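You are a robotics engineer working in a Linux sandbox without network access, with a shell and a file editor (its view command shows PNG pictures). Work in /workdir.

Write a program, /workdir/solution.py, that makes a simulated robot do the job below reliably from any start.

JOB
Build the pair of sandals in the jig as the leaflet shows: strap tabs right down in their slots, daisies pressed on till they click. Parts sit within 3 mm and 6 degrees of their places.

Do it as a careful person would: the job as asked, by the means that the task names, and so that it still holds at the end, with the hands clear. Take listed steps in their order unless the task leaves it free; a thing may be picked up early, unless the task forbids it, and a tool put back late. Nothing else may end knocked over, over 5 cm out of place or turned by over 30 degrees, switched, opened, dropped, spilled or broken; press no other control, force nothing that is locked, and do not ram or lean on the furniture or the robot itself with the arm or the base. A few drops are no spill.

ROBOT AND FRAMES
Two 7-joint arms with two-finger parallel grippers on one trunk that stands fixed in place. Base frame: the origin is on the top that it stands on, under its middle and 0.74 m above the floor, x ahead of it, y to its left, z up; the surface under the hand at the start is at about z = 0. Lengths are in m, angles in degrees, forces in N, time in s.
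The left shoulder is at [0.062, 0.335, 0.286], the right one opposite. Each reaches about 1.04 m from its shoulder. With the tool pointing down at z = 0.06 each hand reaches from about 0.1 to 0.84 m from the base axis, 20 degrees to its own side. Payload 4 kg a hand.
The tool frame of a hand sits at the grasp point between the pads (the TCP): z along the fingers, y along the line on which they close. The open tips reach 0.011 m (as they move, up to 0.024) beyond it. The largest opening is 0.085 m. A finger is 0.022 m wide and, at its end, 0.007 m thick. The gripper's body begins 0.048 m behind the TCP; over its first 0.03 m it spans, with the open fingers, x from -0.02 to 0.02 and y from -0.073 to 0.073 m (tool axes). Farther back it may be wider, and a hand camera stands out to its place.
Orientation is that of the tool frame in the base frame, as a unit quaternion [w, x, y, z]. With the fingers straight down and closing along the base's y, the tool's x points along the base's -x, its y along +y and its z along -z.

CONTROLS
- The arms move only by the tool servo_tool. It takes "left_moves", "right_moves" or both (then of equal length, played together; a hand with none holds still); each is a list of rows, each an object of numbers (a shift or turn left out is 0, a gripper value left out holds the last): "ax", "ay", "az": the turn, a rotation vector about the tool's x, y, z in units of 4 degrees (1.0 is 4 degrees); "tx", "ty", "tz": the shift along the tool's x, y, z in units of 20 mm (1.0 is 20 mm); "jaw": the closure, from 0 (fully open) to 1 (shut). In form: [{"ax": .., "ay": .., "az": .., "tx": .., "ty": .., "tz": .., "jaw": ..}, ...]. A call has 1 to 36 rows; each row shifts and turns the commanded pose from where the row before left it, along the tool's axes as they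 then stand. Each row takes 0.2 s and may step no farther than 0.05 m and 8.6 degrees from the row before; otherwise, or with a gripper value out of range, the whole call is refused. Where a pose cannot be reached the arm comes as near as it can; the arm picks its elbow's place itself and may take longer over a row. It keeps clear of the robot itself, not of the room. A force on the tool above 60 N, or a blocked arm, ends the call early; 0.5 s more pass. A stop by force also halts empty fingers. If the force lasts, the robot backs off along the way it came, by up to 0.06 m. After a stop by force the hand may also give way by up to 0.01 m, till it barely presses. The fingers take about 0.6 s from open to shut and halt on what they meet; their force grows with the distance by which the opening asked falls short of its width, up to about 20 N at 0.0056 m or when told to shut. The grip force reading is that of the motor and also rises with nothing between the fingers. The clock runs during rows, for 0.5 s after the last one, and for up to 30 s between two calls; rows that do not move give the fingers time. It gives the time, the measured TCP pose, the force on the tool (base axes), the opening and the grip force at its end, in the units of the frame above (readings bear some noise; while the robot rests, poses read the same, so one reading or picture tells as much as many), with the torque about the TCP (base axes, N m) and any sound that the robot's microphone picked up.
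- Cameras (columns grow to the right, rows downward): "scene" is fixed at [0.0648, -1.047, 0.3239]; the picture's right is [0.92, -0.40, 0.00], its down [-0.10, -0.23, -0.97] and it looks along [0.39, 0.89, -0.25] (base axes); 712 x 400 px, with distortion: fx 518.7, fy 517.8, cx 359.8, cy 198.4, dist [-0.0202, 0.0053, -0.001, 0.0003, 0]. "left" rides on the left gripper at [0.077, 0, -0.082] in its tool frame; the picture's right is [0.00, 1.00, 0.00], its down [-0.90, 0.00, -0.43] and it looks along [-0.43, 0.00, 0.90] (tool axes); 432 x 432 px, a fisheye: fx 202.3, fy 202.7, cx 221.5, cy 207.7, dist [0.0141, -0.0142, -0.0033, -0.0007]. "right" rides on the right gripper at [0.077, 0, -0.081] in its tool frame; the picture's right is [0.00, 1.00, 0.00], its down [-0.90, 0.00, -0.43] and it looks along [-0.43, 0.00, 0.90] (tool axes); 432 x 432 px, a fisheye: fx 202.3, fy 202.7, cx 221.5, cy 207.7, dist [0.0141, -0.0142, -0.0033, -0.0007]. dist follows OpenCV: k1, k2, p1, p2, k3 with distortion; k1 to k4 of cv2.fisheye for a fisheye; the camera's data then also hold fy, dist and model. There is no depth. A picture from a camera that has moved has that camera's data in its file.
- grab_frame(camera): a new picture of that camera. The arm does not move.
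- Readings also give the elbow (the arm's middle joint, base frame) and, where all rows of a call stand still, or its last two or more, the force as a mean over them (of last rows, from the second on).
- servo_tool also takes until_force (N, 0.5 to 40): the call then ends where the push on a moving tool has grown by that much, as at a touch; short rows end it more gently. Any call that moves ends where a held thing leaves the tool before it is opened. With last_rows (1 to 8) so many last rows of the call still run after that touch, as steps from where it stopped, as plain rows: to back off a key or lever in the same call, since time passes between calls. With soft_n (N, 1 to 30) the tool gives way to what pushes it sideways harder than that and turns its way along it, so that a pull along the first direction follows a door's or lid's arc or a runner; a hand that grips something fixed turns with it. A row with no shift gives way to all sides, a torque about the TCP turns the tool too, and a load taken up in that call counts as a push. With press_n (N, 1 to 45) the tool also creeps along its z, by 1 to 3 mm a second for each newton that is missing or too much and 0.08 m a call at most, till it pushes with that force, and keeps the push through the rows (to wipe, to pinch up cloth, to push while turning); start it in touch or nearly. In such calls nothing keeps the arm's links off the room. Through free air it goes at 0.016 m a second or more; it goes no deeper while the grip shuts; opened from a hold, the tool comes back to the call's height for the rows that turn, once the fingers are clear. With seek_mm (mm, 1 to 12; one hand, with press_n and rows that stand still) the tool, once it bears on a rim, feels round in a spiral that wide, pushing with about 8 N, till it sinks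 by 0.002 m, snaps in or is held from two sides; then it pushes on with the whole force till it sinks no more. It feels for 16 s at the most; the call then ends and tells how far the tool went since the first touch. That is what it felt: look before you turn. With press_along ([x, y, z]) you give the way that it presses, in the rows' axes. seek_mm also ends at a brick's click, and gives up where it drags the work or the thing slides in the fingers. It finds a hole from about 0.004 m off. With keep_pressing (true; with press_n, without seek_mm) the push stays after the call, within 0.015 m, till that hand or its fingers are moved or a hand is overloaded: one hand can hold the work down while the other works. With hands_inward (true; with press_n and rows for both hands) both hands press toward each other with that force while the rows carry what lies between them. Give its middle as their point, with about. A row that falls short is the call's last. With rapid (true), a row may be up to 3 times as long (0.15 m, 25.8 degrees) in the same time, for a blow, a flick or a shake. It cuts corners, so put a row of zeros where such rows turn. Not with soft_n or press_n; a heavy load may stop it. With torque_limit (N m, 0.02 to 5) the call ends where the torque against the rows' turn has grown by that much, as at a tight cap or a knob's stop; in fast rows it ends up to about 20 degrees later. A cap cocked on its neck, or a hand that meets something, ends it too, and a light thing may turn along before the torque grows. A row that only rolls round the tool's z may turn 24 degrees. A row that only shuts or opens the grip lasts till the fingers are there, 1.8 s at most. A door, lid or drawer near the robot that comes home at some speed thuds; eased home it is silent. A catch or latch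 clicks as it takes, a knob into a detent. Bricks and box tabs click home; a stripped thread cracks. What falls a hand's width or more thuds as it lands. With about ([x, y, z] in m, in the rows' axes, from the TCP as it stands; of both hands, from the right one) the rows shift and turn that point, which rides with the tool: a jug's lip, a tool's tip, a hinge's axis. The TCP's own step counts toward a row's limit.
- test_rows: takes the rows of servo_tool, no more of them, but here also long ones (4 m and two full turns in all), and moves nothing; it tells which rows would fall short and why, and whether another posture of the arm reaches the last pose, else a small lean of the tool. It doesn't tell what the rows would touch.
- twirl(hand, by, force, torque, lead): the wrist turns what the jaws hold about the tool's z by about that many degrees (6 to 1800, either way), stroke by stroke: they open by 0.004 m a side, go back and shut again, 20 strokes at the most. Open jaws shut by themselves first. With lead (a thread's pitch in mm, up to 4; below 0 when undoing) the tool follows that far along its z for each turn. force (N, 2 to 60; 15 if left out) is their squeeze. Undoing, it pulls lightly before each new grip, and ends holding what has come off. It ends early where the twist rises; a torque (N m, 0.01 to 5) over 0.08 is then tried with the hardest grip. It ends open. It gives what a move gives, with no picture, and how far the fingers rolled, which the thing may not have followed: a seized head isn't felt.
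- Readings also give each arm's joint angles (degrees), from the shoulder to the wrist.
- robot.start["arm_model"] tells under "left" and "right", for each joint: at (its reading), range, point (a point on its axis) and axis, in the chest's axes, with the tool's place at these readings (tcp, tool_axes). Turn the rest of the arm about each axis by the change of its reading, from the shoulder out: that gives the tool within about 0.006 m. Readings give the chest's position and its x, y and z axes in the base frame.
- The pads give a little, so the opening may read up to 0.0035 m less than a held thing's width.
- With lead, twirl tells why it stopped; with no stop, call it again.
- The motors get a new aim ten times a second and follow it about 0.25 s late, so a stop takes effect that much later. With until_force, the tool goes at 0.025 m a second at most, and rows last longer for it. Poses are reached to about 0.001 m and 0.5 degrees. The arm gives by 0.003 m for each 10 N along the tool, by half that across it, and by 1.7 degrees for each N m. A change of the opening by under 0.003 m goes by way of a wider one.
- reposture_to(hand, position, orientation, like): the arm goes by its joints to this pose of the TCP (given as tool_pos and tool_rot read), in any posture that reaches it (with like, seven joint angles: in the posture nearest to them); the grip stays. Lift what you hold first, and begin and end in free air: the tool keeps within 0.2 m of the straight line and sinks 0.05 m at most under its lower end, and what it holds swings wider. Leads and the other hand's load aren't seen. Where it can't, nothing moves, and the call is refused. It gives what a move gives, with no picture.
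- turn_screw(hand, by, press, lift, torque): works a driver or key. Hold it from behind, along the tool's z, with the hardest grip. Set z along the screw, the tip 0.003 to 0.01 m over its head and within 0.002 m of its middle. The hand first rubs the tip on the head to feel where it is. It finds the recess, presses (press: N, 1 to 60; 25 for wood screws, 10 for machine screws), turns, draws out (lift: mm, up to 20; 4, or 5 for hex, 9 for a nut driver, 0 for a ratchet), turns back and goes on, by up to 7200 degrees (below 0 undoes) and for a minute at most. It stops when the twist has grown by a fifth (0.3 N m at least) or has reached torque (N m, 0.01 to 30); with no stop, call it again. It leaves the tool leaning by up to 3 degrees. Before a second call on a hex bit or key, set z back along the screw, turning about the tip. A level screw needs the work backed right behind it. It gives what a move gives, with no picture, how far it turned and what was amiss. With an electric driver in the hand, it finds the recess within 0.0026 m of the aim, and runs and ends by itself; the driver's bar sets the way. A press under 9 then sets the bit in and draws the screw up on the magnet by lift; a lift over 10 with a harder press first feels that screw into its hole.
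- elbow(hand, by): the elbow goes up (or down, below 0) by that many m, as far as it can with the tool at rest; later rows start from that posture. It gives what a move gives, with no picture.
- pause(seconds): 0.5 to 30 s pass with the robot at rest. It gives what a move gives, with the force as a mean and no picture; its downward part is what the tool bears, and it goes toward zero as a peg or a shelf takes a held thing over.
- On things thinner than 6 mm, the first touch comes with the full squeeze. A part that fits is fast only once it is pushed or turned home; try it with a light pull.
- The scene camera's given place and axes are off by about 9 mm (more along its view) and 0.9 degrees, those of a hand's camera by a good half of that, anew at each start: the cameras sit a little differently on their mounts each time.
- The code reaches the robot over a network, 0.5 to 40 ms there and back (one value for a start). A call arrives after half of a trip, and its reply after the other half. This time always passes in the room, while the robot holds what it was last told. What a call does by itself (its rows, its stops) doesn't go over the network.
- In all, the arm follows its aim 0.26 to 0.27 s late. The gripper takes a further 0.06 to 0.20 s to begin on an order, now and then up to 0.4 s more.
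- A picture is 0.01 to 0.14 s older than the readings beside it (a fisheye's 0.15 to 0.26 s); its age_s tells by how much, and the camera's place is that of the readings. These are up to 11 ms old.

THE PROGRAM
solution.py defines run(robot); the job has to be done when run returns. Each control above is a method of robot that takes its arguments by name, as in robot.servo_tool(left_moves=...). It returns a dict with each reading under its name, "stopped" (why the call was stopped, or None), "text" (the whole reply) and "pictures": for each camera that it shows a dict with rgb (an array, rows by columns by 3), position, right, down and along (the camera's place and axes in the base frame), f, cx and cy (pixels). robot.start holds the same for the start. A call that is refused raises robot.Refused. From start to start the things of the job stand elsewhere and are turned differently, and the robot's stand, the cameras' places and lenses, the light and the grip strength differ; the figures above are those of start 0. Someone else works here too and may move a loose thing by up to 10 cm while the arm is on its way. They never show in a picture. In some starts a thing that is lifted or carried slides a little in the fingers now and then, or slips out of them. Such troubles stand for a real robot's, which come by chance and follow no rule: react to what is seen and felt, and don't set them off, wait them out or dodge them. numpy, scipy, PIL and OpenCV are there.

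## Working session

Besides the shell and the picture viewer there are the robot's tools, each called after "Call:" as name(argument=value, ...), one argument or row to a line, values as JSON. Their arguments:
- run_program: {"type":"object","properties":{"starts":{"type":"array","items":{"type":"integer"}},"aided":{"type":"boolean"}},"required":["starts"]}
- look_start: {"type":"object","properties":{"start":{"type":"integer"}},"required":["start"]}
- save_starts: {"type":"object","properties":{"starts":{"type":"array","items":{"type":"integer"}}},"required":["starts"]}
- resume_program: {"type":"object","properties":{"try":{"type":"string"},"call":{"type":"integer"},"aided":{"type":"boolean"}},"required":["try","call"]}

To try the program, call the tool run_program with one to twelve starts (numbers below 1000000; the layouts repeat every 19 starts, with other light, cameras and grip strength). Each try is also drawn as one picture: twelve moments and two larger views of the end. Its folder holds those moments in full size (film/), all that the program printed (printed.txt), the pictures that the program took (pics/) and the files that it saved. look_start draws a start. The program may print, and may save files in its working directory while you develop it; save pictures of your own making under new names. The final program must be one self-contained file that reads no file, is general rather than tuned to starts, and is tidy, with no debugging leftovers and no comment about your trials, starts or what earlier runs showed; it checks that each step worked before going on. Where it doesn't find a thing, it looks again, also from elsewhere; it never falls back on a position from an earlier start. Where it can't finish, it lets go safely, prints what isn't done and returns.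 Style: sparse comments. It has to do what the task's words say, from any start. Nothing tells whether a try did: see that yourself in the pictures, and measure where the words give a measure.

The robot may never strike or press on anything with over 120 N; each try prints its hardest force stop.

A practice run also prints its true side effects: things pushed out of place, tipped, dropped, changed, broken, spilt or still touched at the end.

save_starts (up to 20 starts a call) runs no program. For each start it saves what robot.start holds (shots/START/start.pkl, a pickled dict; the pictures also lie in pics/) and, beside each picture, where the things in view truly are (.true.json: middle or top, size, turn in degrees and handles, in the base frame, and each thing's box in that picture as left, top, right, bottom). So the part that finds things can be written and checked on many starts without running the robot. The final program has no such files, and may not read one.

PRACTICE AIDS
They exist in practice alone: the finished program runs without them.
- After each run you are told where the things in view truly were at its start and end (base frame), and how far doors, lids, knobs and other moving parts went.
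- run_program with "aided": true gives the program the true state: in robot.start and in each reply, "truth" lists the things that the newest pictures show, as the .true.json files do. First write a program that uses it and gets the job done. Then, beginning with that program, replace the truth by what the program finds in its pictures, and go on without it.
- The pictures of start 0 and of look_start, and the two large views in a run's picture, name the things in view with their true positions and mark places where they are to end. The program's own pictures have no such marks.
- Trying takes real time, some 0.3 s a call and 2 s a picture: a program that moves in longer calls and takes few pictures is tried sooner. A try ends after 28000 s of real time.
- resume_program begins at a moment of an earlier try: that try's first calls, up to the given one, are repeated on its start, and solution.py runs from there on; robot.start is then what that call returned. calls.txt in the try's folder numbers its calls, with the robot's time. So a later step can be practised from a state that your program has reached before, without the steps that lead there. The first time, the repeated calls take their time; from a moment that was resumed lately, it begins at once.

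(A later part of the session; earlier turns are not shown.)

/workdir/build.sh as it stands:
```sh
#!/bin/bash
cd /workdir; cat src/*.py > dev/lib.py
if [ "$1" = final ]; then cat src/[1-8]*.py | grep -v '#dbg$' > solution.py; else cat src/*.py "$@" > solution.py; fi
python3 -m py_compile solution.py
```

```bash
cd /workdir && sed -i '181,182d' src/20_vision.py && sed -n 172,190p src/20_vision.py && ./build.sh && cat src/10_geom.py
```

```text
    score = strength / (strength + 0.12) * (0.1 + 0.9 * inner) * (1 - 0.6 * outer)
    score *= 1 - 0.4 * (steps / (reach + 1)) ** 2
    peak = (strength >= np.roll(strength, 1, 1)) & (strength >= np.roll(strength, -1, 1))
    score *= peak & (np.abs(steps) <= reach)
    rows, best = np.arange(len(pixels)), score.argmax(1).clip(6, len(steps) - 7)

    # Blur mixes light, not pixel values, so the exact place is taken in linear light.
    light = (np.maximum(rgb, 0) / 255) ** 2.2
    contrast = light[rows, best + 4] - light[rows, best - 4]
    rise = ndimage.gaussian_filter1d((light * contrast[:, None]).sum(2), 1.3, axis=1, order=1)
    top = best - 2 + rise[rows[:, None], best[:, None] + np.arange(-2, 3)].argmax(1)
    a, b, c = rise[rows, top - 1], rise[rows, top], rise[rows, top + 1]
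    fraction = np.clip(0.5 * (a - c) / np.minimum(a - 2 * b + c, -1e-12), -0.5, 0.5)
    return steps[top] + 0.5 * fraction, score[rows, best] > 0.12


def match_edges(shot, shape, pose, reach, others=()):
    """Model points with the pixels and normals of their edges, and how many were looked for."""
    matches, expected = [np.zeros((0, 7))], 0
"""Builds the pair of sandals in the jig, in the order of the leaflet."""
import re
from collections import namedtuple
from contextlib import suppress
from copy import copy
from functools import cached_property, lru_cache, reduce
from itertools import chain, islice, product
from operator import itemgetter

import cv2
import numpy as np
from scipy import ndimage
from scipy.interpolate import CubicSpline
from scipy.optimize import least_squares
from scipy.spatial import cKDTree
from scipy.spatial.distance import cdist
from scipy.spatial.transform import Rotation

MM = 1e-3
DEG = np.pi / 180
UP = np.array([0.0, 0.0, 1.0])
SIDES = {"left": 1, "right": -1}


# ---------------------------------------------------------------- poses

def unit(v):
    return v / (np.linalg.norm(v, axis=-1, keepdims=True) + 1e-12)


def make_pose(rotation, position):
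    pose = np.eye(4)
    pose[:3, :3], pose[:3, 3] = rotation, position
    return pose


def shift(x=0.0, y=0.0, z=0.0):
    return make_pose(np.eye(3), (x, y, z))


def turn(axis, degrees):
    i, j = {"x": (1, 2), "y": (2, 0), "z": (0, 1)}[axis]
    c, s = np.cos(degrees * DEG), np.sin(degrees * DEG)
    pose = np.eye(4)
    pose[i, i], pose[i, j], pose[j, i], pose[j, j] = c, -s, s, c
    return pose


def inverse(pose):
    return make_pose(pose[:3, :3].T, -pose[:3, 3] @ pose[:3, :3])


def transform(pose, points):
    return np.asarray(points, float) @ pose[:3, :3].T + pose[:3, 3]


def rotation_matrix(vector):
    return cv2.Rodrigues(np.array(vector, float))[0]


def rotation_vector(matrix):
    return Rotation.from_matrix(matrix).as_rotvec()


def nudged(pose, change):
    """The pose shifted by change[:3] and turned in place by change[3:6], in base axes."""
    return make_pose(rotation_matrix(change[3:6]) @ pose[:3, :3], pose[:3, 3] + change[:3])


def difference(pose, origin):
    return np.r_[pose[:3, 3] - origin[:3, 3], rotation_vector(pose[:3, :3] @ origin[:3, :3].T)]


def apart(a, b):
    """Distance and angle in degrees between two poses."""
    change = difference(a, b)
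    return np.linalg.norm(change[:3]), np.linalg.norm(change[3:]) / DEG


def angle_between(a, b):
    return np.arccos(np.clip((unit(a) * unit(b)).sum(-1), -1, 1)) / DEG


def wrap(degrees):
    return (degrees + 180) % 360 - 180


def heading(pose):
    return np.arctan2(pose[..., 1, 0] - pose[..., 0, 1], pose[..., 0, 0] + pose[..., 1, 1]) / DEG


def lean(pose):
    return np.arccos(np.clip(pose[..., 2, 2], -1, 1)) / DEG


def levelled(pose, height=None):
    x, y, z = pose[:3, 3]
    return shift(x, y, z if height is None else height) @ turn("z", heading(pose))


# ---------------------------------------------------------------- shapes

def rectangle(x0, x1, y0, y1):
    return np.array([(x0, y0), (x1, y0), (x1, y1), (x0, y1)], float)


def circle(x, y, radius, corners=16):
    angles = np.arange(corners) * 2 * np.pi / corners
    return np.c_[x + radius * np.cos(angles), y + radius * np.sin(angles)]


def anticlockwise(outline):
    outline = np.asarray(outline, float)
    return outline if cv2.contourArea(outline.astype(np.float32), True) > 0 else outline[::-1]


def along_outline(outline, spacing):
    """Evenly spaced points on a closed outline, and their outward normals."""
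    sides = np.roll(outline, -1, 0) - outline
    lengths = np.linalg.norm(sides, axis=1)
    ends = np.cumsum(lengths)
    count = max(4, round(ends[-1] / spacing))
    way = (np.arange(count) + 0.5) * ends[-1] / count
    i = np.searchsorted(ends, way)
    points = outline[i] + sides[i] * (1 - (ends[i] - way) / lengths[i])[:, None]
    return points, unit(sides[i])[:, ::-1] * (1, -1)


def at_height(points, height):
    return np.c_[points, np.broadcast_to(height, len(points))]


class Prism:
    """An outline (mm) drawn out from low to high; axes names its two directions and the third."""

    def __init__(self, outline, low, high, axes="xyz"):
        self.outline, self.low, self.high = anticlockwise(outline) * MM, low * MM, high * MM
        self.order = ["xyz".index(axis) for axis in axes]
        self.back = np.argsort(self.order)
        self.sides = np.roll(self.outline, -1, 0) - self.outline
        self.least = np.r_[self.outline.min(0), self.low]
        self.most = np.r_[self.outline.max(0), self.high]

    def encloses(self, points):
        offset = points[:, None] - self.outline
        spans = (offset[..., 1] >= 0) != (offset[..., 1] >= self.sides[:, 1])
        cross = offset[..., 0] * self.sides[:, 1] - offset[..., 1] * self.sides[:, 0]
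        return (spans & (cross * self.sides[:, 1] < 0)).sum(1) % 2 == 1

    def distance(self, points, within):
        """Signed distances; those above `within` are only lower bounds."""
        points = points[:, self.order]
        beyond = np.maximum(self.least - points, points - self.most)
        result = np.linalg.norm(np.maximum(beyond, 0), axis=1)
        near = result <= within
        if near.any():
            flat = points[near, :2]
            offset = flat[:, None] - self.outline
            share = np.clip((offset * self.sides).sum(2) / (self.sides ** 2).sum(1), 0, 1)
            gap = np.sqrt(((offset - share[..., None] * self.sides) ** 2).sum(2).min(1))
            both = np.c_[np.where(self.encloses(flat), -gap, gap), beyond[near, 2]]
            result[near] = np.linalg.norm(np.maximum(both, 0), axis=1) + np.minimum(both.max(1), 0)
        return result

    def blocks(self, eye, targets):
        """Which of the sight lines from the eye to the targets pass through the prism."""
        eye = eye[self.order]
        ways = targets[:, self.order] - eye + 1e-12
        a, b = (self.least - eye) / ways, (self.most - eye) / ways
        enter, leave = np.minimum(a, b).max(1).clip(0), np.maximum(a, b).min(1).clip(None, 1)
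        hit = enter < leave
        if hit.any():
            start = eye[:2] + ways[hit, :2] * enter[hit, None]
            run = ways[hit, :2] * (leave - enter)[hit, None]
            offset = self.outline - start[:, None]
            det = run[:, :1] * self.sides[:, 1] - run[:, 1:] * self.sides[:, 0] + 1e-18
            t = (offset[..., 0] * self.sides[:, 1] - offset[..., 1] * self.sides[:, 0]) / det
            s = (offset[..., 0] * run[:, 1:] - offset[..., 1] * run[:, :1]) / det
            hit[hit] = ((t >= 0) & (t <= 1) & (s >= 0) & (s <= 1)).any(1) | self.encloses(start)
        return hit

    def skin(self, spacing):
        """Points all over the surface."""
        ring = along_outline(self.outline, spacing)[0]
        if len(self.outline) <= 8:
            ring = np.vstack([ring, self.outline])
        xs, ys, zs = (np.linspace(a, b, int(np.ceil((b - a) / spacing)) + 1)
                      for a, b in zip(self.least, self.most))
        mesh = np.array(list(product(xs[1:-1], ys[1:-1]))).reshape(-1, 2)
        mesh = mesh[self.encloses(mesh)]
        layers = [at_height(ring, z) for z in zs] + [at_height(mesh, z) for z in zs[[0, -1]]]
        return np.vstack(layers)[:, self.back]

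    def edges(self, spacing):
        """Rows of point, tangent and the normals of the two faces that meet there."""
        rows = [rim_edges(self.outline, self.high, spacing),
                rim_edges(self.outline, self.low, spacing, facing=-1)]
        normals = at_height(unit(self.sides)[:, ::-1] * (1, -1), 0)
        upright = np.tile(UP, (len(normals), 1))
        for z in np.arange(self.low + spacing / 2, self.high, spacing):
            rows.append(np.stack(
                [at_height(self.outline, z), upright, normals, np.roll(normals, 1, 0)], 1))
        return np.vstack(rows)[..., self.back]


def rim_edges(outline, height, spacing, facing=1, outward=1):
    points, normals = along_outline(anticlockwise(outline), spacing)
    normals = at_height(normals * outward, 0)
    faces = np.tile(UP * facing, (len(points), 1))
    return np.stack([at_height(points, height), np.cross(faces, normals), faces, normals], 1)


def box(x0, x1, y0, y1, z0, z1):
    return Prism(rectangle(x0, x1, y0, y1), z0, z1)


class Edges:
    """Edges to look for: a "silhouette", the "rim" of a top face, or the rim of a dark "hole"."""

    def __init__(self, style, material, rows):
        self.style, self.material, self.rows = style, material, np.vstack(rows)


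def silhouette(material, prisms, spacing):
    return Edges("silhouette", material, [prism.edges(spacing * MM) for prism in prisms])


def rims(material, outlines, height, spacing, style="rim", facing=1):
    outward = -1 if style == "hole" else 1
    return Edges(style, material, [
        rim_edges(outline * MM, height * MM, spacing * MM, facing, outward) for outline in outlines])


class Shape:
    """A rigid body; x points to the toe and z up, from the underside, as it sits in the sandal."""

    def __init__(self, prisms, edges=(), spacing=6):
        self.prisms, self.edges = prisms, edges
        self.skin = np.vstack([prism.skin(spacing * MM) for prism in prisms])
        self.least, self.most = self.skin.min(0), self.skin.max(0)
        self.middle = (self.least + self.most) / 2
        self.radius = np.linalg.norm(self.skin - self.middle, axis=1).max()

    def blocks(self, eye, targets):
        return np.any([prism.blocks(eye, targets) for prism in self.prisms], 0)


# Measures of the kit in mm; the right foot mirrors the left.
FOOT = [
    (97.6, -12.5), (95.8, -0.8), (90.2, 10.1), (82.1, 18.9), (72.5, 26.7), (60.7, 32.1),
    (51.6, 35.0), (39.3, 37.9), (26.0, 38.2), (15.4, 36.8), (4.3, 35.3), (-7.5, 33.6),
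    (-18.3, 32.4), (-29.1, 32.2), (-40.7, 31.7), (-51.7, 31.5), (-63.2, 30.6), (-75.4, 29.2),
    (-87.2, 24.0), (-95.5, 13.9), (-97.5, 1.5), (-94.7, -9.9), (-87.3, -18.5), (-77.7, -23.3),
    (-66.9, -24.9), (-55.7, -26.1), (-44.5, -25.1), (-33.3, -23.8), (-21.9, -23.1), (-10.5, -24.4),
    (0.5, -26.9), (11.6, -29.6), (22.3, -33.0), (33.2, -36.2), (44.3, -37.7), (55.5, -38.3),
    (66.6, -38.1), (77.2, -35.6), (87.3, -31.1), (94.8, -23.4)]
FOOT_APART = 55.45
PINS = [(-102.6, 56.3), (102.6, 44.7), (-68.7, 91), (-68.7, 25.6), (58.3, 94.3), (65, 12.4)]
PEGS = [(68, -4.5), (-65, 2.6)]
THICKNESS = {"board": 9.2, "jig": 12, "print": 0, "sole": 8, "cork": 16, "footbed": 9}
TAB_LENGTH = 14
STUD_FOOT, STUD_TOP = 45.7, 51
STRAPS = {
    "toe strap": dict(place=(40, 0.25), width=27.7, tab=22, span=30, widest=21, arch=[
        (30.4, 14), (30.5, 21), (29.8, 28), (26.3, 34.3), (19.5, 39.8), (10, 42.6), (0, 43.7)]),
    "instep strap": dict(place=(-12, 4.45), width=19.6, tab=14, span=21.5, widest=38, arch=[
        (21.8, 14), (23.2, 24), (24.9, 35), (24, 45), (19.8, 52.4), (11.3, 58.3), (0, 60.2)]),
}


def foot_outline(side):
    knots = np.array(FOOT + FOOT[:1])
    spline = CubicSpline(np.arange(len(knots)), knots, bc_type="periodic")
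    return spline(np.arange(0, len(FOOT), 0.5)) * (1, side)


def board_shape():
    plate = rectangle(-162.5, 162.5, -450, 450)
    holders = [box(117.5, 152.5, y - 42, y + 42, 0, 25) for y in (-340, -220, 220, 340)]
    return Shape([Prism(plate, 0, THICKNESS["board"])] + holders,
                 [rims("board", [plate], THICKNESS["board"], 10)], spacing=40)


def leaflet_shape():
    base = box(-96.5, 103, -210, 210, 0, 2)
    sheet = Prism([(-98.5, 0), (-93, 0), (47.5, 264), (42.5, 265)], -210, 210, "xzy")
    prop = Prism([(-93, 0), (96.5, 0), (47.5, 264)], -130, 130, "xzy")
    return Shape([base, sheet, prop], spacing=16)


def wall_shape():
    return Shape([box(3, 200, -1000, 1000, 0, 1000)], spacing=500)


def trunk_shape():
    posts = [Prism(circle(60, y, 55), 0, 340) for y in (330, -330)]
    return Shape(posts + [Prism(circle(0, 0, 45), 0, 900)], spacing=40)


def jig_shape():
    top = THICKNESS["jig"]
    plate = rectangle(-118, 112, -115, 115)
    pins = [Prism(circle(x, y * side, 4, 10), top, top + 8) for x, y in PINS for side in (1, -1)]
    prints = [foot_outline(side) + (0, side * FOOT_APART) for side in (1, -1)]
    return Shape([Prism(plate, 0, top)] + pins, [rims("print", prints, top, 2.5)], spacing=20)


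def layer_shape(kind, side):
    top = THICKNESS[kind]
    body = Prism(foot_outline(side), 0, top)
    if kind == "print":
        return Shape([body], [rims(kind, [foot_outline(side)], top, 2.5)], spacing=9)
    if kind == "sole":
        pegs = [Prism(circle(x, y * side, 4, 10), top, 28) for x, y in PEGS]
        return Shape([body] + pegs, [silhouette(kind, [body], 2.5)], spacing=9)
    holes = [circle(x, y * side, 4.4) for x, y in PEGS] if kind == "cork" else []
    for strap, leg in product(STRAPS.values(), (1, -1)):
        x, y = strap["place"][0], side * strap["place"][1] + leg * strap["span"]
        half = strap["tab"] / 2 + 0.5
        holes.append(rectangle(x - half, x + half, y - 2, y + 2))
    edges = [rims(kind, [foot_outline(side)], top, 3), rims("layer", holes, top, 1.5, "hole")]
    return Shape([body], edges, spacing=9)


def strap_shape(kind):
    strap = STRAPS[kind]
    half = np.array(strap["arch"])
    knots = np.vstack([half, half[-2::-1] * (-1, 1)])
    way = np.r_[0, np.cumsum(np.linalg.norm(np.diff(knots, axis=0), axis=1))]
    spline, steps = CubicSpline(way, knots), np.linspace(0, way[-1], 33)
    across = 1.15 * unit(spline(steps, 1))[:, ::-1] * (1, -1)
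    band = np.vstack([spline(steps) + across, (spline(steps) - across)[::-1]])
    prisms = [Prism(band, -strap["width"] / 2, strap["width"] / 2, "yzx")]
    tab = np.array([(-1.5, TAB_LENGTH), (-1.5, 2), (-0.5, 0), (0.5, 0), (1.5, 2), (1.5, TAB_LENGTH)])
    for leg in (1, -1):
        prisms.append(Prism(tab + (leg * strap["span"], 0), -strap["tab"] / 2, strap["tab"] / 2, "yzx"))
    edges = [silhouette("strap", prisms, 1.5)]
    if kind == "toe strap":
        prisms += [Prism(circle(0, 0, 8), STUD_FOOT - 2, STUD_FOOT),
                   Prism(circle(0, 0, 2.3, 10), STUD_FOOT, STUD_TOP)]
    return Shape(prisms, edges, spacing=5)


def daisy_shape():
    angles = np.arange(48) * 7.5 * DEG
    off_petal = (angles + 22.5 * DEG) % (45 * DEG) - 22.5 * DEG
    radii = 9.6 * np.cos(off_petal) + np.sqrt(4.6 ** 2 - (9.6 * np.sin(off_petal)) ** 2)
    petals = np.c_[radii * np.cos(angles), radii * np.sin(angles)]
    edges = [rims("petal", [petals], 7.4, 1.5), rims("yolk", [circle(0, 0, 5.1, 32)], 9.1, 0.5),
             rims("petal", [petals], 0.5, 1.5, facing=-1),
             rims("petal", [circle(0, 0, 2.9)], 0, 0.4, "hole", facing=-1)]
    return Shape([Prism(petals, 0, 7.3), Prism(circle(0, 0, 4), 7.3, 9)], edges, spacing=4)


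@lru_cache(maxsize=None)
def shape_of(kind, side=0):
    if kind in STRAPS:
        return strap_shape(kind)
    if side:
        return layer_shape(kind, side)
    return {"board": board_shape, "leaflet": leaflet_shape, "wall": wall_shape,
            "trunk": trunk_shape, "jig": jig_shape, "daisy": daisy_shape}[kind]()


def tip_reach(opening):
    """How far the finger tips stand beyond the TCP."""
    return np.sqrt(0.0575 ** 2 - (opening / 2 - 0.0055) ** 2) - 0.0332


def both_fingers(outline, half_width):
    return [Prism(np.array(outline) * (side, 1), -half_width, half_width, "yzx") for side in (1, -1)]


@lru_cache(maxsize=None)
def hand_shapes(opening_mm):
    """The finger ends, and the rest of the hand up to the wrist, in the tool frame."""
    y, z = opening_mm / 2, tip_reach(opening_mm * MM) / MM
    pad = [(y, z), (y + 7, z), (y + 7, z - 5), (y + 13, z - 7), (y + 14, z - 38), (y, z - 38)]
    knuckle = (np.interp(opening_mm, (0, 42, 85), (64, 70, 72)), -64 - opening_mm / 3.4)
    link = [(y + 1, z - 37), (y + 31, z - 42), knuckle, (knuckle[0] - 8, knuckle[1] - 6), (8, -84)]
    palm = [(-25, -48), (25, -48), (43, -80), (43, -100), (-43, -100), (-43, -80)]
    body = both_fingers(link, 19.5) + [Prism(palm, -22, 22, "yzx"), box(-57, 34, -20, 20, -122, -80)]
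    wrist = [box(55, 100, -21, 21, -120, -80), box(0, 66, -46, 46, -165, -130),
             Prism(circle(0, 0, 40), -135, -100), Prism(circle(0, 0, 50), -360, -135)]
    return Shape(both_fingers(pad, 11), spacing=5), Shape(body, spacing=12), Shape(wrist, spacing=16)


def hand_things(tool, opening):
    return [Body(shape, tool) for shape in hand_shapes(int(np.clip(round(opening / MM), 0, 85)))]


class Body:
    def __init__(self, shape, pose):
        self.shape, self.pose = shape, pose

    @property
    def middle(self):
        return transform(self.pose, self.shape.middle)

    def local(self, points):
        return (points - self.pose[:3, 3]) @ self.pose[:3, :3]

    def blocks(self, eye, targets):
        return self.shape.blocks(self.local(eye), self.local(targets))

    def outside(self, local):
        return np.maximum(self.shape.least - local, local - self.shape.most).max(-1)

    def gap(self, other, within):
        """The distance between the two bodies, or `within` if that is less."""
        pairs = ((self, other), (other, self))
        if any(a.outside(a.local(b.middle)) > b.shape.radius + within for a, b in pairs):
            return within
        for a, b in pairs:
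            points = transform(inverse(a.pose) @ b.pose, b.shape.skin)
            points = points[a.outside(points) < max(within, 0)]
            for prism in a.shape.prisms if len(points) else ():
                within = min(within, prism.distance(points, max(within, 0)).min())
        return within


class Thing(Body):
    def __init__(self, kind, pose, side=0):
        super().__init__(shape_of(kind, side), pose)
        self.kind, self.side, self.quality = kind, side, 0.0
```

```bash
cd /workdir && cat src/20_vision.py src/30_find.py
```

```text
# ---------------------------------------------------------------- pictures

# Ranges of redness, yellowness and lightness, logarithmic and relative to the grey board.
MATERIALS = {
    "print": ((-0.3, 0.08), (-0.8, -0.14), (-1.3, 0.4)),
    "board": ((-0.1, 0.1), (-0.12, 0.12), (-0.5, 0.2)),
    "plate": ((-0.1, 0.13), (-0.14, 0.12), (0.08, 2)),
    "wood": ((-0.12, 0.15), (0.2, 0.9), (-1, 0.5)),
    "sole": ((-0.06, 0.2), (-0.12, 0.2), (-4, -0.4)),
    "cork": ((-0.04, 0.22), (0.26, 1.0), (-0.9, 0.4)),
    "footbed": ((-0.1, 0.12), (-0.06, 0.24), (0.03, 2)),
    "layer": ((-0.1, 0.22), (-0.06, 1.0), (-0.6, 2)),
    "strap": ((0.25, 4), (-0.5, 0.6), (-4, 2)),
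    "toe strap": ((0.6, 4), (-0.5, 0.6), (-4, -0.2)),
    "instep strap": ((0.28, 0.78), (-0.5, 0.3), (-4, 2)),
    "petal": ((-0.1, 0.14), (-0.12, 0.2), (0, 2)),
    "yolk": ((-1.5, -0.07), (0.33, 4), (-1.8, 2)),
}
SOFTNESS = np.array([0.05, 0.06, 0.25])
CAMERA = shift(0.0769, 0, -0.0815) @ turn("y", -25.49) @ turn("z", 90)


def likeness(tones, material):
    low, high = np.transpose(MATERIALS[material])
    inside = np.minimum(tones - low, high - tones) / SOFTNESS
    return np.clip(0.5 + inside, 0, 1).prod(-1)


def sample(image, pixels, interpolation=cv2.INTER_LINEAR):
    return cv2.remap(image, np.ascontiguousarray(pixels, np.float32), None, interpolation)


def reported_pose(picture):
    axes = np.transpose([picture["right"], picture["down"], picture["along"]])
    return make_pose(Rotation.from_matrix(axes).as_matrix(), picture["position"])


def grey_of(pixels):
    """The logarithmic colour of the board, from pixels that also show warmer things."""
    logs = np.log(np.vstack([part.reshape(-1, 3) for part in pixels]) + 6)
    logs = logs[logs[:, 1] > np.median(logs[:, 1]) - 0.5]
    order = np.argsort(logs[:, 0] - logs[:, 2])
    return np.median(logs[order[len(order) // 5:len(order) // 2]], 0)


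class Mount:
    """A hand camera's stated pose in the tool frame, the error of that, and its colour cast."""

    def __init__(self, picture, tool_position):
        ahead = (reported_pose(picture) @ inverse(CAMERA))[:3, 3] - tool_position
        self.stated = CAMERA @ shift(z=ahead @ picture["along"])
        self.error = np.eye(4)
        self.grey = None


class Shot:
    """A picture from a hand's fisheye camera."""

    def __init__(self, picture, mount, opening):
        self.rgb = np.asarray(picture["rgb"], np.float32)
        self.focal = np.array([picture["f"], picture["fy"]])
        self.centre = np.array([picture["cx"], picture["cy"]])
        self.bend = np.r_[picture["dist"][::-1], 1]
        self.mount, self.opening, self.reported = mount, opening, reported_pose(picture)

    @property
    def tool(self):
        return self.reported @ inverse(self.mount.stated)

    @property
    def pose(self):
        return self.reported @ self.mount.error

    @property
    def eye(self):
        return self.pose[:3, 3]

    def taken_from(self, tool):
        other = copy(self)
        other.reported = tool @ self.mount.stated
        return other

    def middle_colours(self):
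        x, y = self.centre.astype(int)
        return self.rgb[y - 140:y + 20, x - 150:x + 150]

    def colours(self, points):
        return sample(self.rgb, self.project(points)[None])[0][self.shows(points)]

    def project(self, points, pose=None):
        local = transform(inverse(self.pose if pose is None else pose), points)
        off_axis = np.linalg.norm(local[..., :2], axis=-1) + 1e-12
        angle = np.minimum(np.arctan2(off_axis, local[..., 2]), 1.3)
        scale = angle * np.polyval(self.bend, angle ** 2) / off_axis
        return local[..., :2] * scale[..., None] * self.focal + self.centre

    def rays(self, pixels):
        flat = (pixels - self.centre) / self.focal
        bent = angle = np.linalg.norm(flat, axis=-1, keepdims=True) + 1e-12
        for _ in range(5):
            angle = bent / np.polyval(self.bend, np.minimum(angle, 1.3) ** 2)
        local = np.concatenate([flat / bent * np.sin(angle), np.cos(angle)], -1)
        return local @ self.pose[:3, :3].T

    def tones(self, rgb):
        red, green, blue = np.moveaxis(np.log(np.maximum(rgb, 0) + 6) - self.mount.grey, -1, 0)
        glare = np.clip(rgb[..., 1] - 235, 0, 20) / 200
        return np.stack([red - green + 0.65 * (blue - green), green - blue, green + glare], -1)

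    def shows(self, points, things=()):
        """Which points are in the picture and hidden neither by the hand nor by the things."""
        pixels = self.project(points)
        seen = np.linalg.norm((pixels - self.centre) / self.focal, axis=1) < 1.04
        seen &= ((pixels > 4) & (pixels < np.array(self.rgb.shape[1::-1]) - 5)).all(1)
        for body in hand_things(self.tool, self.opening)[:2]:
            seen[seen] = ~body.blocks(self.eye, points[seen])
        for thing in things:
            ends = points[seen] + 3 * MM * unit(self.eye - points[seen])
            seen[seen] = ~thing.blocks(self.eye, ends)
        return seen


# ---------------------------------------------------------------- fitting shapes to edges

def visible_edges(shot, shape, edges, pose, others):
    """The edge points that this picture should show, their pixels and outward normals."""
    eye = transform(inverse(pose), shot.eye)
    sight = unit(eye - edges.rows[:, 0])
    first, second = (sight * edges.rows[:, 2]).sum(1), (sight * edges.rows[:, 3]).sum(1)
    keep = first * second < 0 if edges.style == "silhouette" else first > 0.25
    points, tangents, face, flank = np.moveaxis(edges.rows[keep], 1, 0)
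    outward = unit(np.cross(tangents, sight[keep]))
    guide = face + flank if edges.style == "silhouette" else flank
    outward *= np.sign((outward * guide).sum(1))[:, None]
    pixel = np.linalg.norm(eye - points, axis=1, keepdims=True) / shot.focal[0]
    keep = np.ones(len(points), bool)
    for margin in (-3, 3):
        way = outward if edges.style == "silhouette" else flank
        keep[keep] = shot.shows(transform(pose, (points + margin * pixel * way)[keep]), others)
    if edges.style == "silhouette":
        for margin in (0.3, 2.5):
            beside = (points + margin * pixel * outward)[keep]
            keep[keep] = ~shape.blocks(eye, eye + 4 * (beside - eye))
    points, tangents, outward = points[keep], tangents[keep], outward[keep]
    pixels = shot.project(transform(pose, points))
    normals = unit(shot.project(transform(pose, points + 1e-4 * tangents)) - pixels)[:, ::-1] * (1, -1)
    beside = shot.project(transform(pose, points + 1e-4 * outward)) - pixels
    return points, pixels, normals * np.sign((normals * beside).sum(1))[:, None]


def find_edges(shot, edges, pixels, normals, reach):
    """Offsets along the normals to the most fitting step in the picture, and which are sound."""
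    steps = np.arange(-reach - 3, reach + 3.01, 0.5)
    rgb = sample(shot.rgb, pixels[:, None] + normals[:, None] * steps[:, None], cv2.INTER_CUBIC)
    tones = shot.tones(ndimage.gaussian_filter1d(rgb, 0.8, axis=1))
    alike = likeness(tones, edges.material)
    inner, outer = np.roll(alike, 3, 1), np.roll(alike, -4, 1)
    slope = np.gradient(tones, 0.5, axis=1)
    if edges.style == "hole":
        strength = -slope[..., 2] * 0.5
    elif edges.material == "strap":
        strength = -slope[..., 0] * 2
    elif edges.material == "yolk":
        strength = -slope[..., 1]
    elif edges.material in ("sole", "print"):
        strength = slope[..., 2] + np.abs(slope[..., 1])
    else:
        strength = np.linalg.norm(slope * (2, 1.5, 1), axis=2)
    strength = np.maximum(strength, 0)
    score = strength / (strength + 0.12) * (0.1 + 0.9 * inner) * (1 - 0.6 * outer)
    score *= 1 - 0.4 * (steps / (reach + 1)) ** 2
    peak = (strength >= np.roll(strength, 1, 1)) & (strength >= np.roll(strength, -1, 1))
    score *= peak & (np.abs(steps) <= reach)
    rows, best = np.arange(len(pixels)), score.argmax(1).clip(6, len(steps) - 7)

    # Blur mixes light, not pixel values, so the exact place is taken in linear light.
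    light = (np.maximum(rgb, 0) / 255) ** 2.2
    contrast = light[rows, best + 4] - light[rows, best - 4]
    rise = ndimage.gaussian_filter1d((light * contrast[:, None]).sum(2), 1.3, axis=1, order=1)
    top = best - 2 + rise[rows[:, None], best[:, None] + np.arange(-2, 3)].argmax(1)
    a, b, c = rise[rows, top - 1], rise[rows, top], rise[rows, top + 1]
    fraction = np.clip(0.5 * (a - c) / np.minimum(a - 2 * b + c, -1e-12), -0.5, 0.5)
    return steps[top] + 0.5 * fraction, score[rows, best] > 0.12


def match_edges(shot, shape, pose, reach, others=()):
    """Model points with the pixels and normals of their edges, and how many were looked for."""
    matches, expected = [np.zeros((0, 7))], 0
    for edges in shape.edges:
        points, pixels, normals = visible_edges(shot, shape, edges, pose, others)
        if len(points):
            offsets, sound = find_edges(shot, edges, pixels, normals, reach)
            matches.append(np.c_[points, pixels + normals * offsets[:, None], normals][sound])
            expected += len(points)
    return np.vstack(matches), expected


def misses(shot, matches, pose, camera=None):
    pixels = shot.project(transform(pose, matches[:, :3]), camera)
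    return ((pixels - matches[:, 3:5]) * matches[:, 5:]).sum(1)


def leeway(across, up, tilt, yaw):
    """How far a pose may plausibly be off, from mm and degrees."""
    return np.array([across * MM, across * MM, up * MM, tilt * DEG, tilt * DEG, yaw * DEG])


LOOSE = leeway(30, 10, 15, 30)
LYING = leeway(30, 0.02, 0.01, 30)


class Fit:
    """Draws a shape onto its edges in the pictures; quality is the share of them that agree.

    The spread is in base axes about the shape's middle, or in the given frame.
    """

    def __init__(self, shape, shots, guess, spread=LOOSE, reaches=(6, 3, 2), others=(), frame=None):
        frame = shift(*transform(guess, shape.middle)) if frame is None else frame
        local = inverse(frame) @ guess
        self.pose, change = guess, np.zeros(6)

        def posed(change):
            return frame @ make_pose(rotation_matrix(change[3:]), change[:3]) @ local

        def errors(change):
            pose = posed(change)
            return np.concatenate([misses(shot, matches, pose) for shot, (matches, _) in zip(shots, found)])

        for reach in reaches:
            found = [match_edges(shot, shape, self.pose, reach, others) for shot in shots]
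            for scale in (0.6, 0.4, 0.25, 0.2):
                miss = errors(change)
                slope = np.transpose([errors(change + 1e-5 * d) - miss for d in np.eye(6)]) / 1e-5
                weighted = slope.T / (1 + (miss / (scale * reach)) ** 2) / reach
                change -= np.linalg.solve(weighted @ slope + np.diag(spread ** -2),
                                          weighted @ miss + change * spread ** -2)
            self.pose = posed(change)
        self.count = sum(expected for _, expected in found)
        self.quality = np.exp(-errors(change) ** 2).sum() / max(self.count, 30)


def calibrate(mount, shots, jig):
    """Finds how the camera sits on the hand from several views of the jig's footprints."""
    shape, values = shape_of("jig"), np.zeros(9)
    spread = np.r_[leeway(8, 8, 1, 1), 0.05, 0.05, 0.5]

    def poses(values):
        return nudged(np.eye(4), values), nudged(jig, np.r_[values[6:8], 0, 0, 0, values[8]])

    def errors(values):
        error, pose = poses(values)
        return np.concatenate([misses(shot, matches, pose, shot.reported @ error)
                               for shot, (matches, _) in zip(shots, found)] + [values / spread])

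    for reach in (24, 12, 5, 2.5, 2):
        found = [match_edges(shot, shape, poses(values)[1], reach) for shot in shots]
        values = least_squares(errors, values, loss="cauchy", f_scale=reach / 6, x_scale=MM).x
        mount.error = poses(values)[0]
    quality = np.exp(-errors(values) ** 2).sum() / max(sum(n for _, n in found), 300)
    return poses(values)[1], quality


# ---------------------------------------------------------------- finding things

class Plan:
    """The pictures laid over each other on a level plane."""

    CELL = 2.5 * MM
    CORNER = np.array([0.0, -0.9])
    CELLS = (360, 720)

    def __init__(self, shots, height, screens=()):
        self.height = height
        cells = np.moveaxis(np.indices(self.CELLS), 0, -1)
        points = at_height((self.CORNER + cells * self.CELL).reshape(-1, 2), height)
        self.points = points.reshape(*self.CELLS, 3)
        sparse = self.points[2::4, 2::4]
        self.views = []
        for shot in shots:
            seen = shot.shows(sparse.reshape(-1, 3), screens).reshape(sparse.shape[:2])
            detail = (shot.eye[2] - height) / np.linalg.norm(sparse - shot.eye, axis=2) ** 3
            weight = ndimage.binary_erosion(seen) * np.minimum(detail, 12) ** 3
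            tones = shot.tones(sample(shot.rgb, shot.project(self.points)))
            self.views.append((tones.astype(np.float16), weight))

    def layers(self):
        for tones, weight in self.views:
            yield tones.astype(np.float32), weight.repeat(4, 0).repeat(4, 1)

    def blend(self, measure):
        total, weights = 0, 1e-9
        for tones, weight in self.layers():
            total, weights = total + weight * measure(tones), weights + weight
        return total / weights

    def material(self, name):
        return self.blend(lambda tones: likeness(tones, name))

    def bare_table(self):
        return reduce(np.maximum, (likeness(tones, "wood") * (weight > 1) for tones, weight in self.layers()))

    @cached_property
    def steps(self):
        """Edge strength as a complex number whose angle is twice that of the edge's normal."""
        def measure(tones):
            dx, dy = np.gradient(tones * np.float32((2, 2, 1)), axis=(0, 1))
            return ((dx + 1j * dy) ** 2).sum(2) / ((dx ** 2 + dy ** 2).sum(2) + 0.01)
        return ndimage.gaussian_filter(self.blend(measure), 1)

    def stencils(self, outline, angle, margin):
        """The turned outline's inside, a band round it, and its edge as in `steps`."""
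        points = outline @ turn("z", angle)[:2, :2].T / self.CELL
        half = (np.abs(points).max(0) + margin / self.CELL + 2).astype(int)
        inside = np.zeros(2 * half + 1, np.uint8)
        cv2.fillPoly(inside, [np.round((points + half)[:, ::-1] * 16).astype(np.int32)], 1, shift=4)
        away = cv2.distanceTransform(1 - inside, cv2.DIST_L2, 5) * self.CELL
        dx, dy = np.gradient(ndimage.gaussian_filter(inside.astype(float), 1))
        return [stencil / np.abs(stencil).sum()
                for stencil in (inside, (away > 0) & (away <= margin), (dx + 1j * dy) ** 2)]

    def best_poses(self, score, angles, count):
        """The poses at the highest peaks of score(angle), which is a layer of the plan."""
        scores = np.fromiter(map(score, angles), (np.float32, self.CELLS), len(angles))
        poses = []
        for _ in range(count):
            a, i, j = np.unravel_index(scores.argmax(), scores.shape)
            if poses and scores[a, i, j] < 0.1:
                break
            x, y = self.CORNER + np.array([i, j]) * self.CELL
            poses.append(shift(x, y, self.height) @ turn("z", angles[a]))
            alike = np.abs(wrap(np.array(angles) - angles[a])) < 60
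            scores[alike, max(i - 8, 0):i + 9, max(j - 8, 0):j + 9] = 0
        return poses

    def outlines(self, outline, layer, angles, count, margin=8 * MM):
        """Where the outline best encloses the layer."""
        def score(angle):
            inside, band, edge = self.stencils(outline, angle, margin)
            support = correlate(self.steps.real, edge.real) + correlate(self.steps.imag, edge.imag)
            filled = correlate(layer, inside)
            return filled * (filled - correlate(layer, band) + 3 * support)
        return self.best_poses(score, angles, count)


def correlate(layer, stencil):
    return cv2.filter2D(np.ascontiguousarray(layer, np.float32), -1, stencil.astype(np.float32),
                        borderType=cv2.BORDER_CONSTANT)


def share_seen(shot, thing, screens):
    return shot.shows(transform(thing.pose, thing.shape.skin[::12]), screens).mean()


def best_shots(shots, thing, screens=(), count=3):
    """The pictures that show the thing in most detail."""
    details = [share_seen(shot, thing, screens) ** 2 / np.linalg.norm(shot.eye - thing.middle)
               for shot in shots]
    return [shots[i] for i in np.argsort(details)[::-1][:count] if details[i] > 0.4 * max(details)]


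def distinct(things):
    kept = []
    for thing in sorted(things, key=lambda thing: -thing.quality):
        if all(np.linalg.norm(thing.middle - other.middle) > 0.02 for other in kept):
            kept.append(thing)
    return kept


def strap_colour_match(strap, shots):
    """From 0 to 1: the toe strap is deep red, the instep strap pink."""
    points = transform(strap.pose, strap.shape.skin)
    tones = np.vstack([np.zeros(3)] + [shot.tones(shot.colours(points)) for shot in shots])
    deeper = np.percentile(tones[:, 0] - 0.25 * tones[:, 2], 65) - 0.86
    match = np.clip(0.75 + deeper / (0.3 if strap.kind == "toe strap" else -0.3), 0, 1)
    return match * min(1, 2 * likeness(tones, "strap").mean()) ** 2


def confirmed(candidates, shots, screens, spread=LOOSE, reaches=(6, 4, 3, 2)):
    """The candidates fitted to the pictures, the best first and none twice."""
    for thing in candidates:
        views = best_shots(shots, thing, screens)
        if views:
            fit = Fit(thing.shape, views, thing.pose, spread, reaches, screens)
            thing.pose = fit.pose
            seen = sum(share_seen(view, thing, screens) for view in views)
            thing.quality = fit.quality * min(1, seen / 0.8)
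            if thing.kind in STRAPS:
                thing.quality *= strap_colour_match(thing, views)
    return distinct(candidates)


def find_jig(shots):
    top = THICKNESS["board"] + THICKNESS["jig"]
    plan = Plan(shots, top * MM)
    blue, plate = plan.material("print"), plan.material("plate")

    def score(angle):
        stencils = [plan.stencils((foot_outline(side) + (0, side * FOOT_APART)) * MM, angle, 0.012)
                    for side in (1, -1)]
        return sum(correlate(blue, inside - band) + correlate(plate, band - inside)
                   for inside, band, _ in stencils)

    jig = Thing("jig", levelled(plan.best_poses(score, range(0, 360, 4), 1)[0], THICKNESS["board"] * MM))
    return confirmed([jig], best_shots(shots, jig, count=1), (), LYING, (12, 6, 3, 2))[0]


def find_furniture(shots):
    """The board, the leaflet, and the wall that rises behind the table."""
    plan, above = Plan(shots, 0), Plan(shots, THICKNESS["board"] * MM)
    table = plan.bare_table()

    def cover(kind, plan, layer):
        pose = plan.outlines(shape_of(kind).prisms[0].outline, layer, np.arange(-20, 20.1, 0.5), 1)[0]
        return Thing(kind, levelled(pose, 0))

    board = cover("board", above, np.maximum(0.5 - table / 2, above.material("board")))
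    board.pose = Fit(board.shape, shots, board.pose, LYING).pose
    local = transform(inverse(board.pose), plan.points)
    strip = (local[..., 0] > board.shape.most[0]) & (np.abs(local[..., 1]) < board.shape.most[1])
    widths = np.bincount((local[strip][:, 0] / plan.CELL).astype(int), table[strip])
    near = np.argmax(widths[:-6] - widths[6:]) * plan.CELL
    edge = near + widths[round(near / plan.CELL):][:8].sum() / widths.max() * plan.CELL
    leaflet = cover("leaflet", plan, (1 - table) * strip * (local[..., 0] < edge))
    return board, leaflet, Thing("wall", board.pose @ shift(x=edge))


def find_layers(kind, shots, screens, height):
    plan = Plan(shots, height + THICKNESS[kind] * MM, screens)
    layer = plan.material(kind)
    candidates = [Thing(kind, levelled(pose, height), side) for side in (1, -1)
                  for pose in plan.outlines(foot_outline(side) * MM, layer, range(0, 360, 6), 5)]
    return confirmed(candidates, shots, screens)


def find_daisies(kind, shots, screens, height):
    plan = Plan(shots, height + 7 * MM, screens)
    petal, yolk = plan.material("petal"), plan.material("yolk")
    heart, ring, _ = plan.stencils(circle(0, 0, 5 * MM), 0, 6 * MM)
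    around = plan.stencils(circle(0, 0, 15 * MM), 0, 6 * MM)[1]
    white = correlate(petal, ring)
    score = white * (correlate(yolk, heart) + white - correlate(petal, around))
    faces = (np.eye(4), shift(z=8 * MM) @ turn("x", 180))
    candidates = [Thing(kind, levelled(pose, height) @ turn("z", angle) @ face)
                  for pose in plan.best_poses(lambda _: score, [0], 6)
                  for angle, face in product((0, 15, 30), faces)]
    return confirmed(candidates, shots, screens, leeway(10, 10, 10, 30), (4, 3, 2, 2))


def strap_poses(kind, shots, place):
    """Poses in which a strap near the place best covers the patches of its colour."""
    shape = shape_of(kind)
    whole = shape.skin[::len(shape.skin) // 120]
    tabs_hidden = np.maximum(whole, (-1, -1, TAB_LENGTH * MM))
    rests = [(tabs_hidden, "y", 0), (whole, "x", 90), (whole, "x", -90),
             *((whole, "y", tilt) for tilt in (0, 90, 180, 270))]
    points, turns = map(np.array, zip(*(
        (skin - shape.middle, (turn("z", yaw) @ turn(axis, tilt))[:3, :3])
        for skin, axis, tilt in rests for yaw in range(0, 180, 45))))
    middles = np.tile(place, (len(turns), 1))
    patches = []
    for shot in shots:
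        sight = place - shot.eye
        axes = np.linalg.svd(sight[None])[2][1:]
        own, glossy = (likeness(shot.tones(shot.rgb), name) > 0.4 for name in (kind, "strap"))
        rays = shot.rays(np.argwhere(ndimage.binary_closing(own, iterations=8) & glossy)[:, ::-1])
        patch = rays @ axes.T * (sight @ sight) / np.maximum(rays @ sight, 1e-6)[:, None]
        patch = patch[np.linalg.norm(patch, axis=1) < 0.06]
        if len(patch) > 20:
            patches.append((shot.eye, sight, axes, patch[::1 + len(patch) // 130]))
    if not patches:
        return []
    for _ in range(25):
        arms = points @ turns.transpose(0, 2, 1)
        normal, pull, cost = np.diag([0.1] * 3 + [4e-5] * 3), 0, 0
        for eye, sight, axes, patch in patches:
            offsets = arms + middles[:, None] - eye
            drawn = offsets @ axes.T * ((sight @ sight) / (offsets @ sight))[..., None]
            gaps = ((drawn ** 2).sum(2)[..., None] - 2 * drawn @ patch.T + (patch ** 2).sum(1))
            nearest = gaps.argmin(1)[..., None]
            miss = np.hstack([patch[gaps.argmin(2)] - drawn, patch - np.take_along_axis(drawn, nearest, 1)])
            levers = np.cross(np.hstack([arms, np.take_along_axis(arms, nearest, 1)])[:, :, None], axes)
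            slope = np.concatenate([np.broadcast_to(axes, levers.shape), levers], 3)
            size = np.linalg.norm(miss, axis=2)
            weight = np.clip(size / (2 * MM) - 0.7, 0.02, 1) / (1 + (size / 0.012) ** 2) / size.shape[1]
            normal = normal + np.einsum("hpai,hpaj->hij", slope * weight[..., None, None], slope)
            pull = pull + np.einsum("hpai,hpa->hi", slope, miss * weight[..., None])
            cost = cost + np.clip(size, 2 * MM, 10 * MM).mean(1)
        change = np.linalg.solve(normal, pull[..., None])[..., 0] * 1.3
        middles = middles + change[:, :3]
        turns = Rotation.from_rotvec(change[:, 3:]).as_matrix() @ turns
    best = {*np.argsort(cost)[:3], *(4 * np.arange(len(rests)) + cost.reshape(-1, 4).argmin(1))}
    return [make_pose(turns[i], middles[i]) @ shift(*-shape.middle) for i in best]


def find_straps(kind, shots, screens, height):
    plan = Plan(shots, height + 0.025, screens)
    amount = 4 * ndimage.gaussian_filter(plan.material(kind), 0.022 / plan.CELL)
    amount *= amount == ndimage.maximum_filter(amount, 9)
    candidates = []
    for place in plan.best_poses(lambda _: amount, [0], 3):
        views = best_shots(shots, Thing(kind, levelled(place, height)), screens)
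        candidates += [Thing(kind, pose) for pose in strap_poses(kind, views, place[:3, 3])]
    return confirmed(candidates, shots, screens, reaches=(4, 3, 2, 2))


def find_parts(kind, shots, screens, height=6 * MM):
    """All parts of a kind that rest at about that height, the surest first."""
    finder = find_straps if kind in STRAPS else find_daisies if kind == "daisy" else find_layers
    return finder(kind, shots, screens, height)
```

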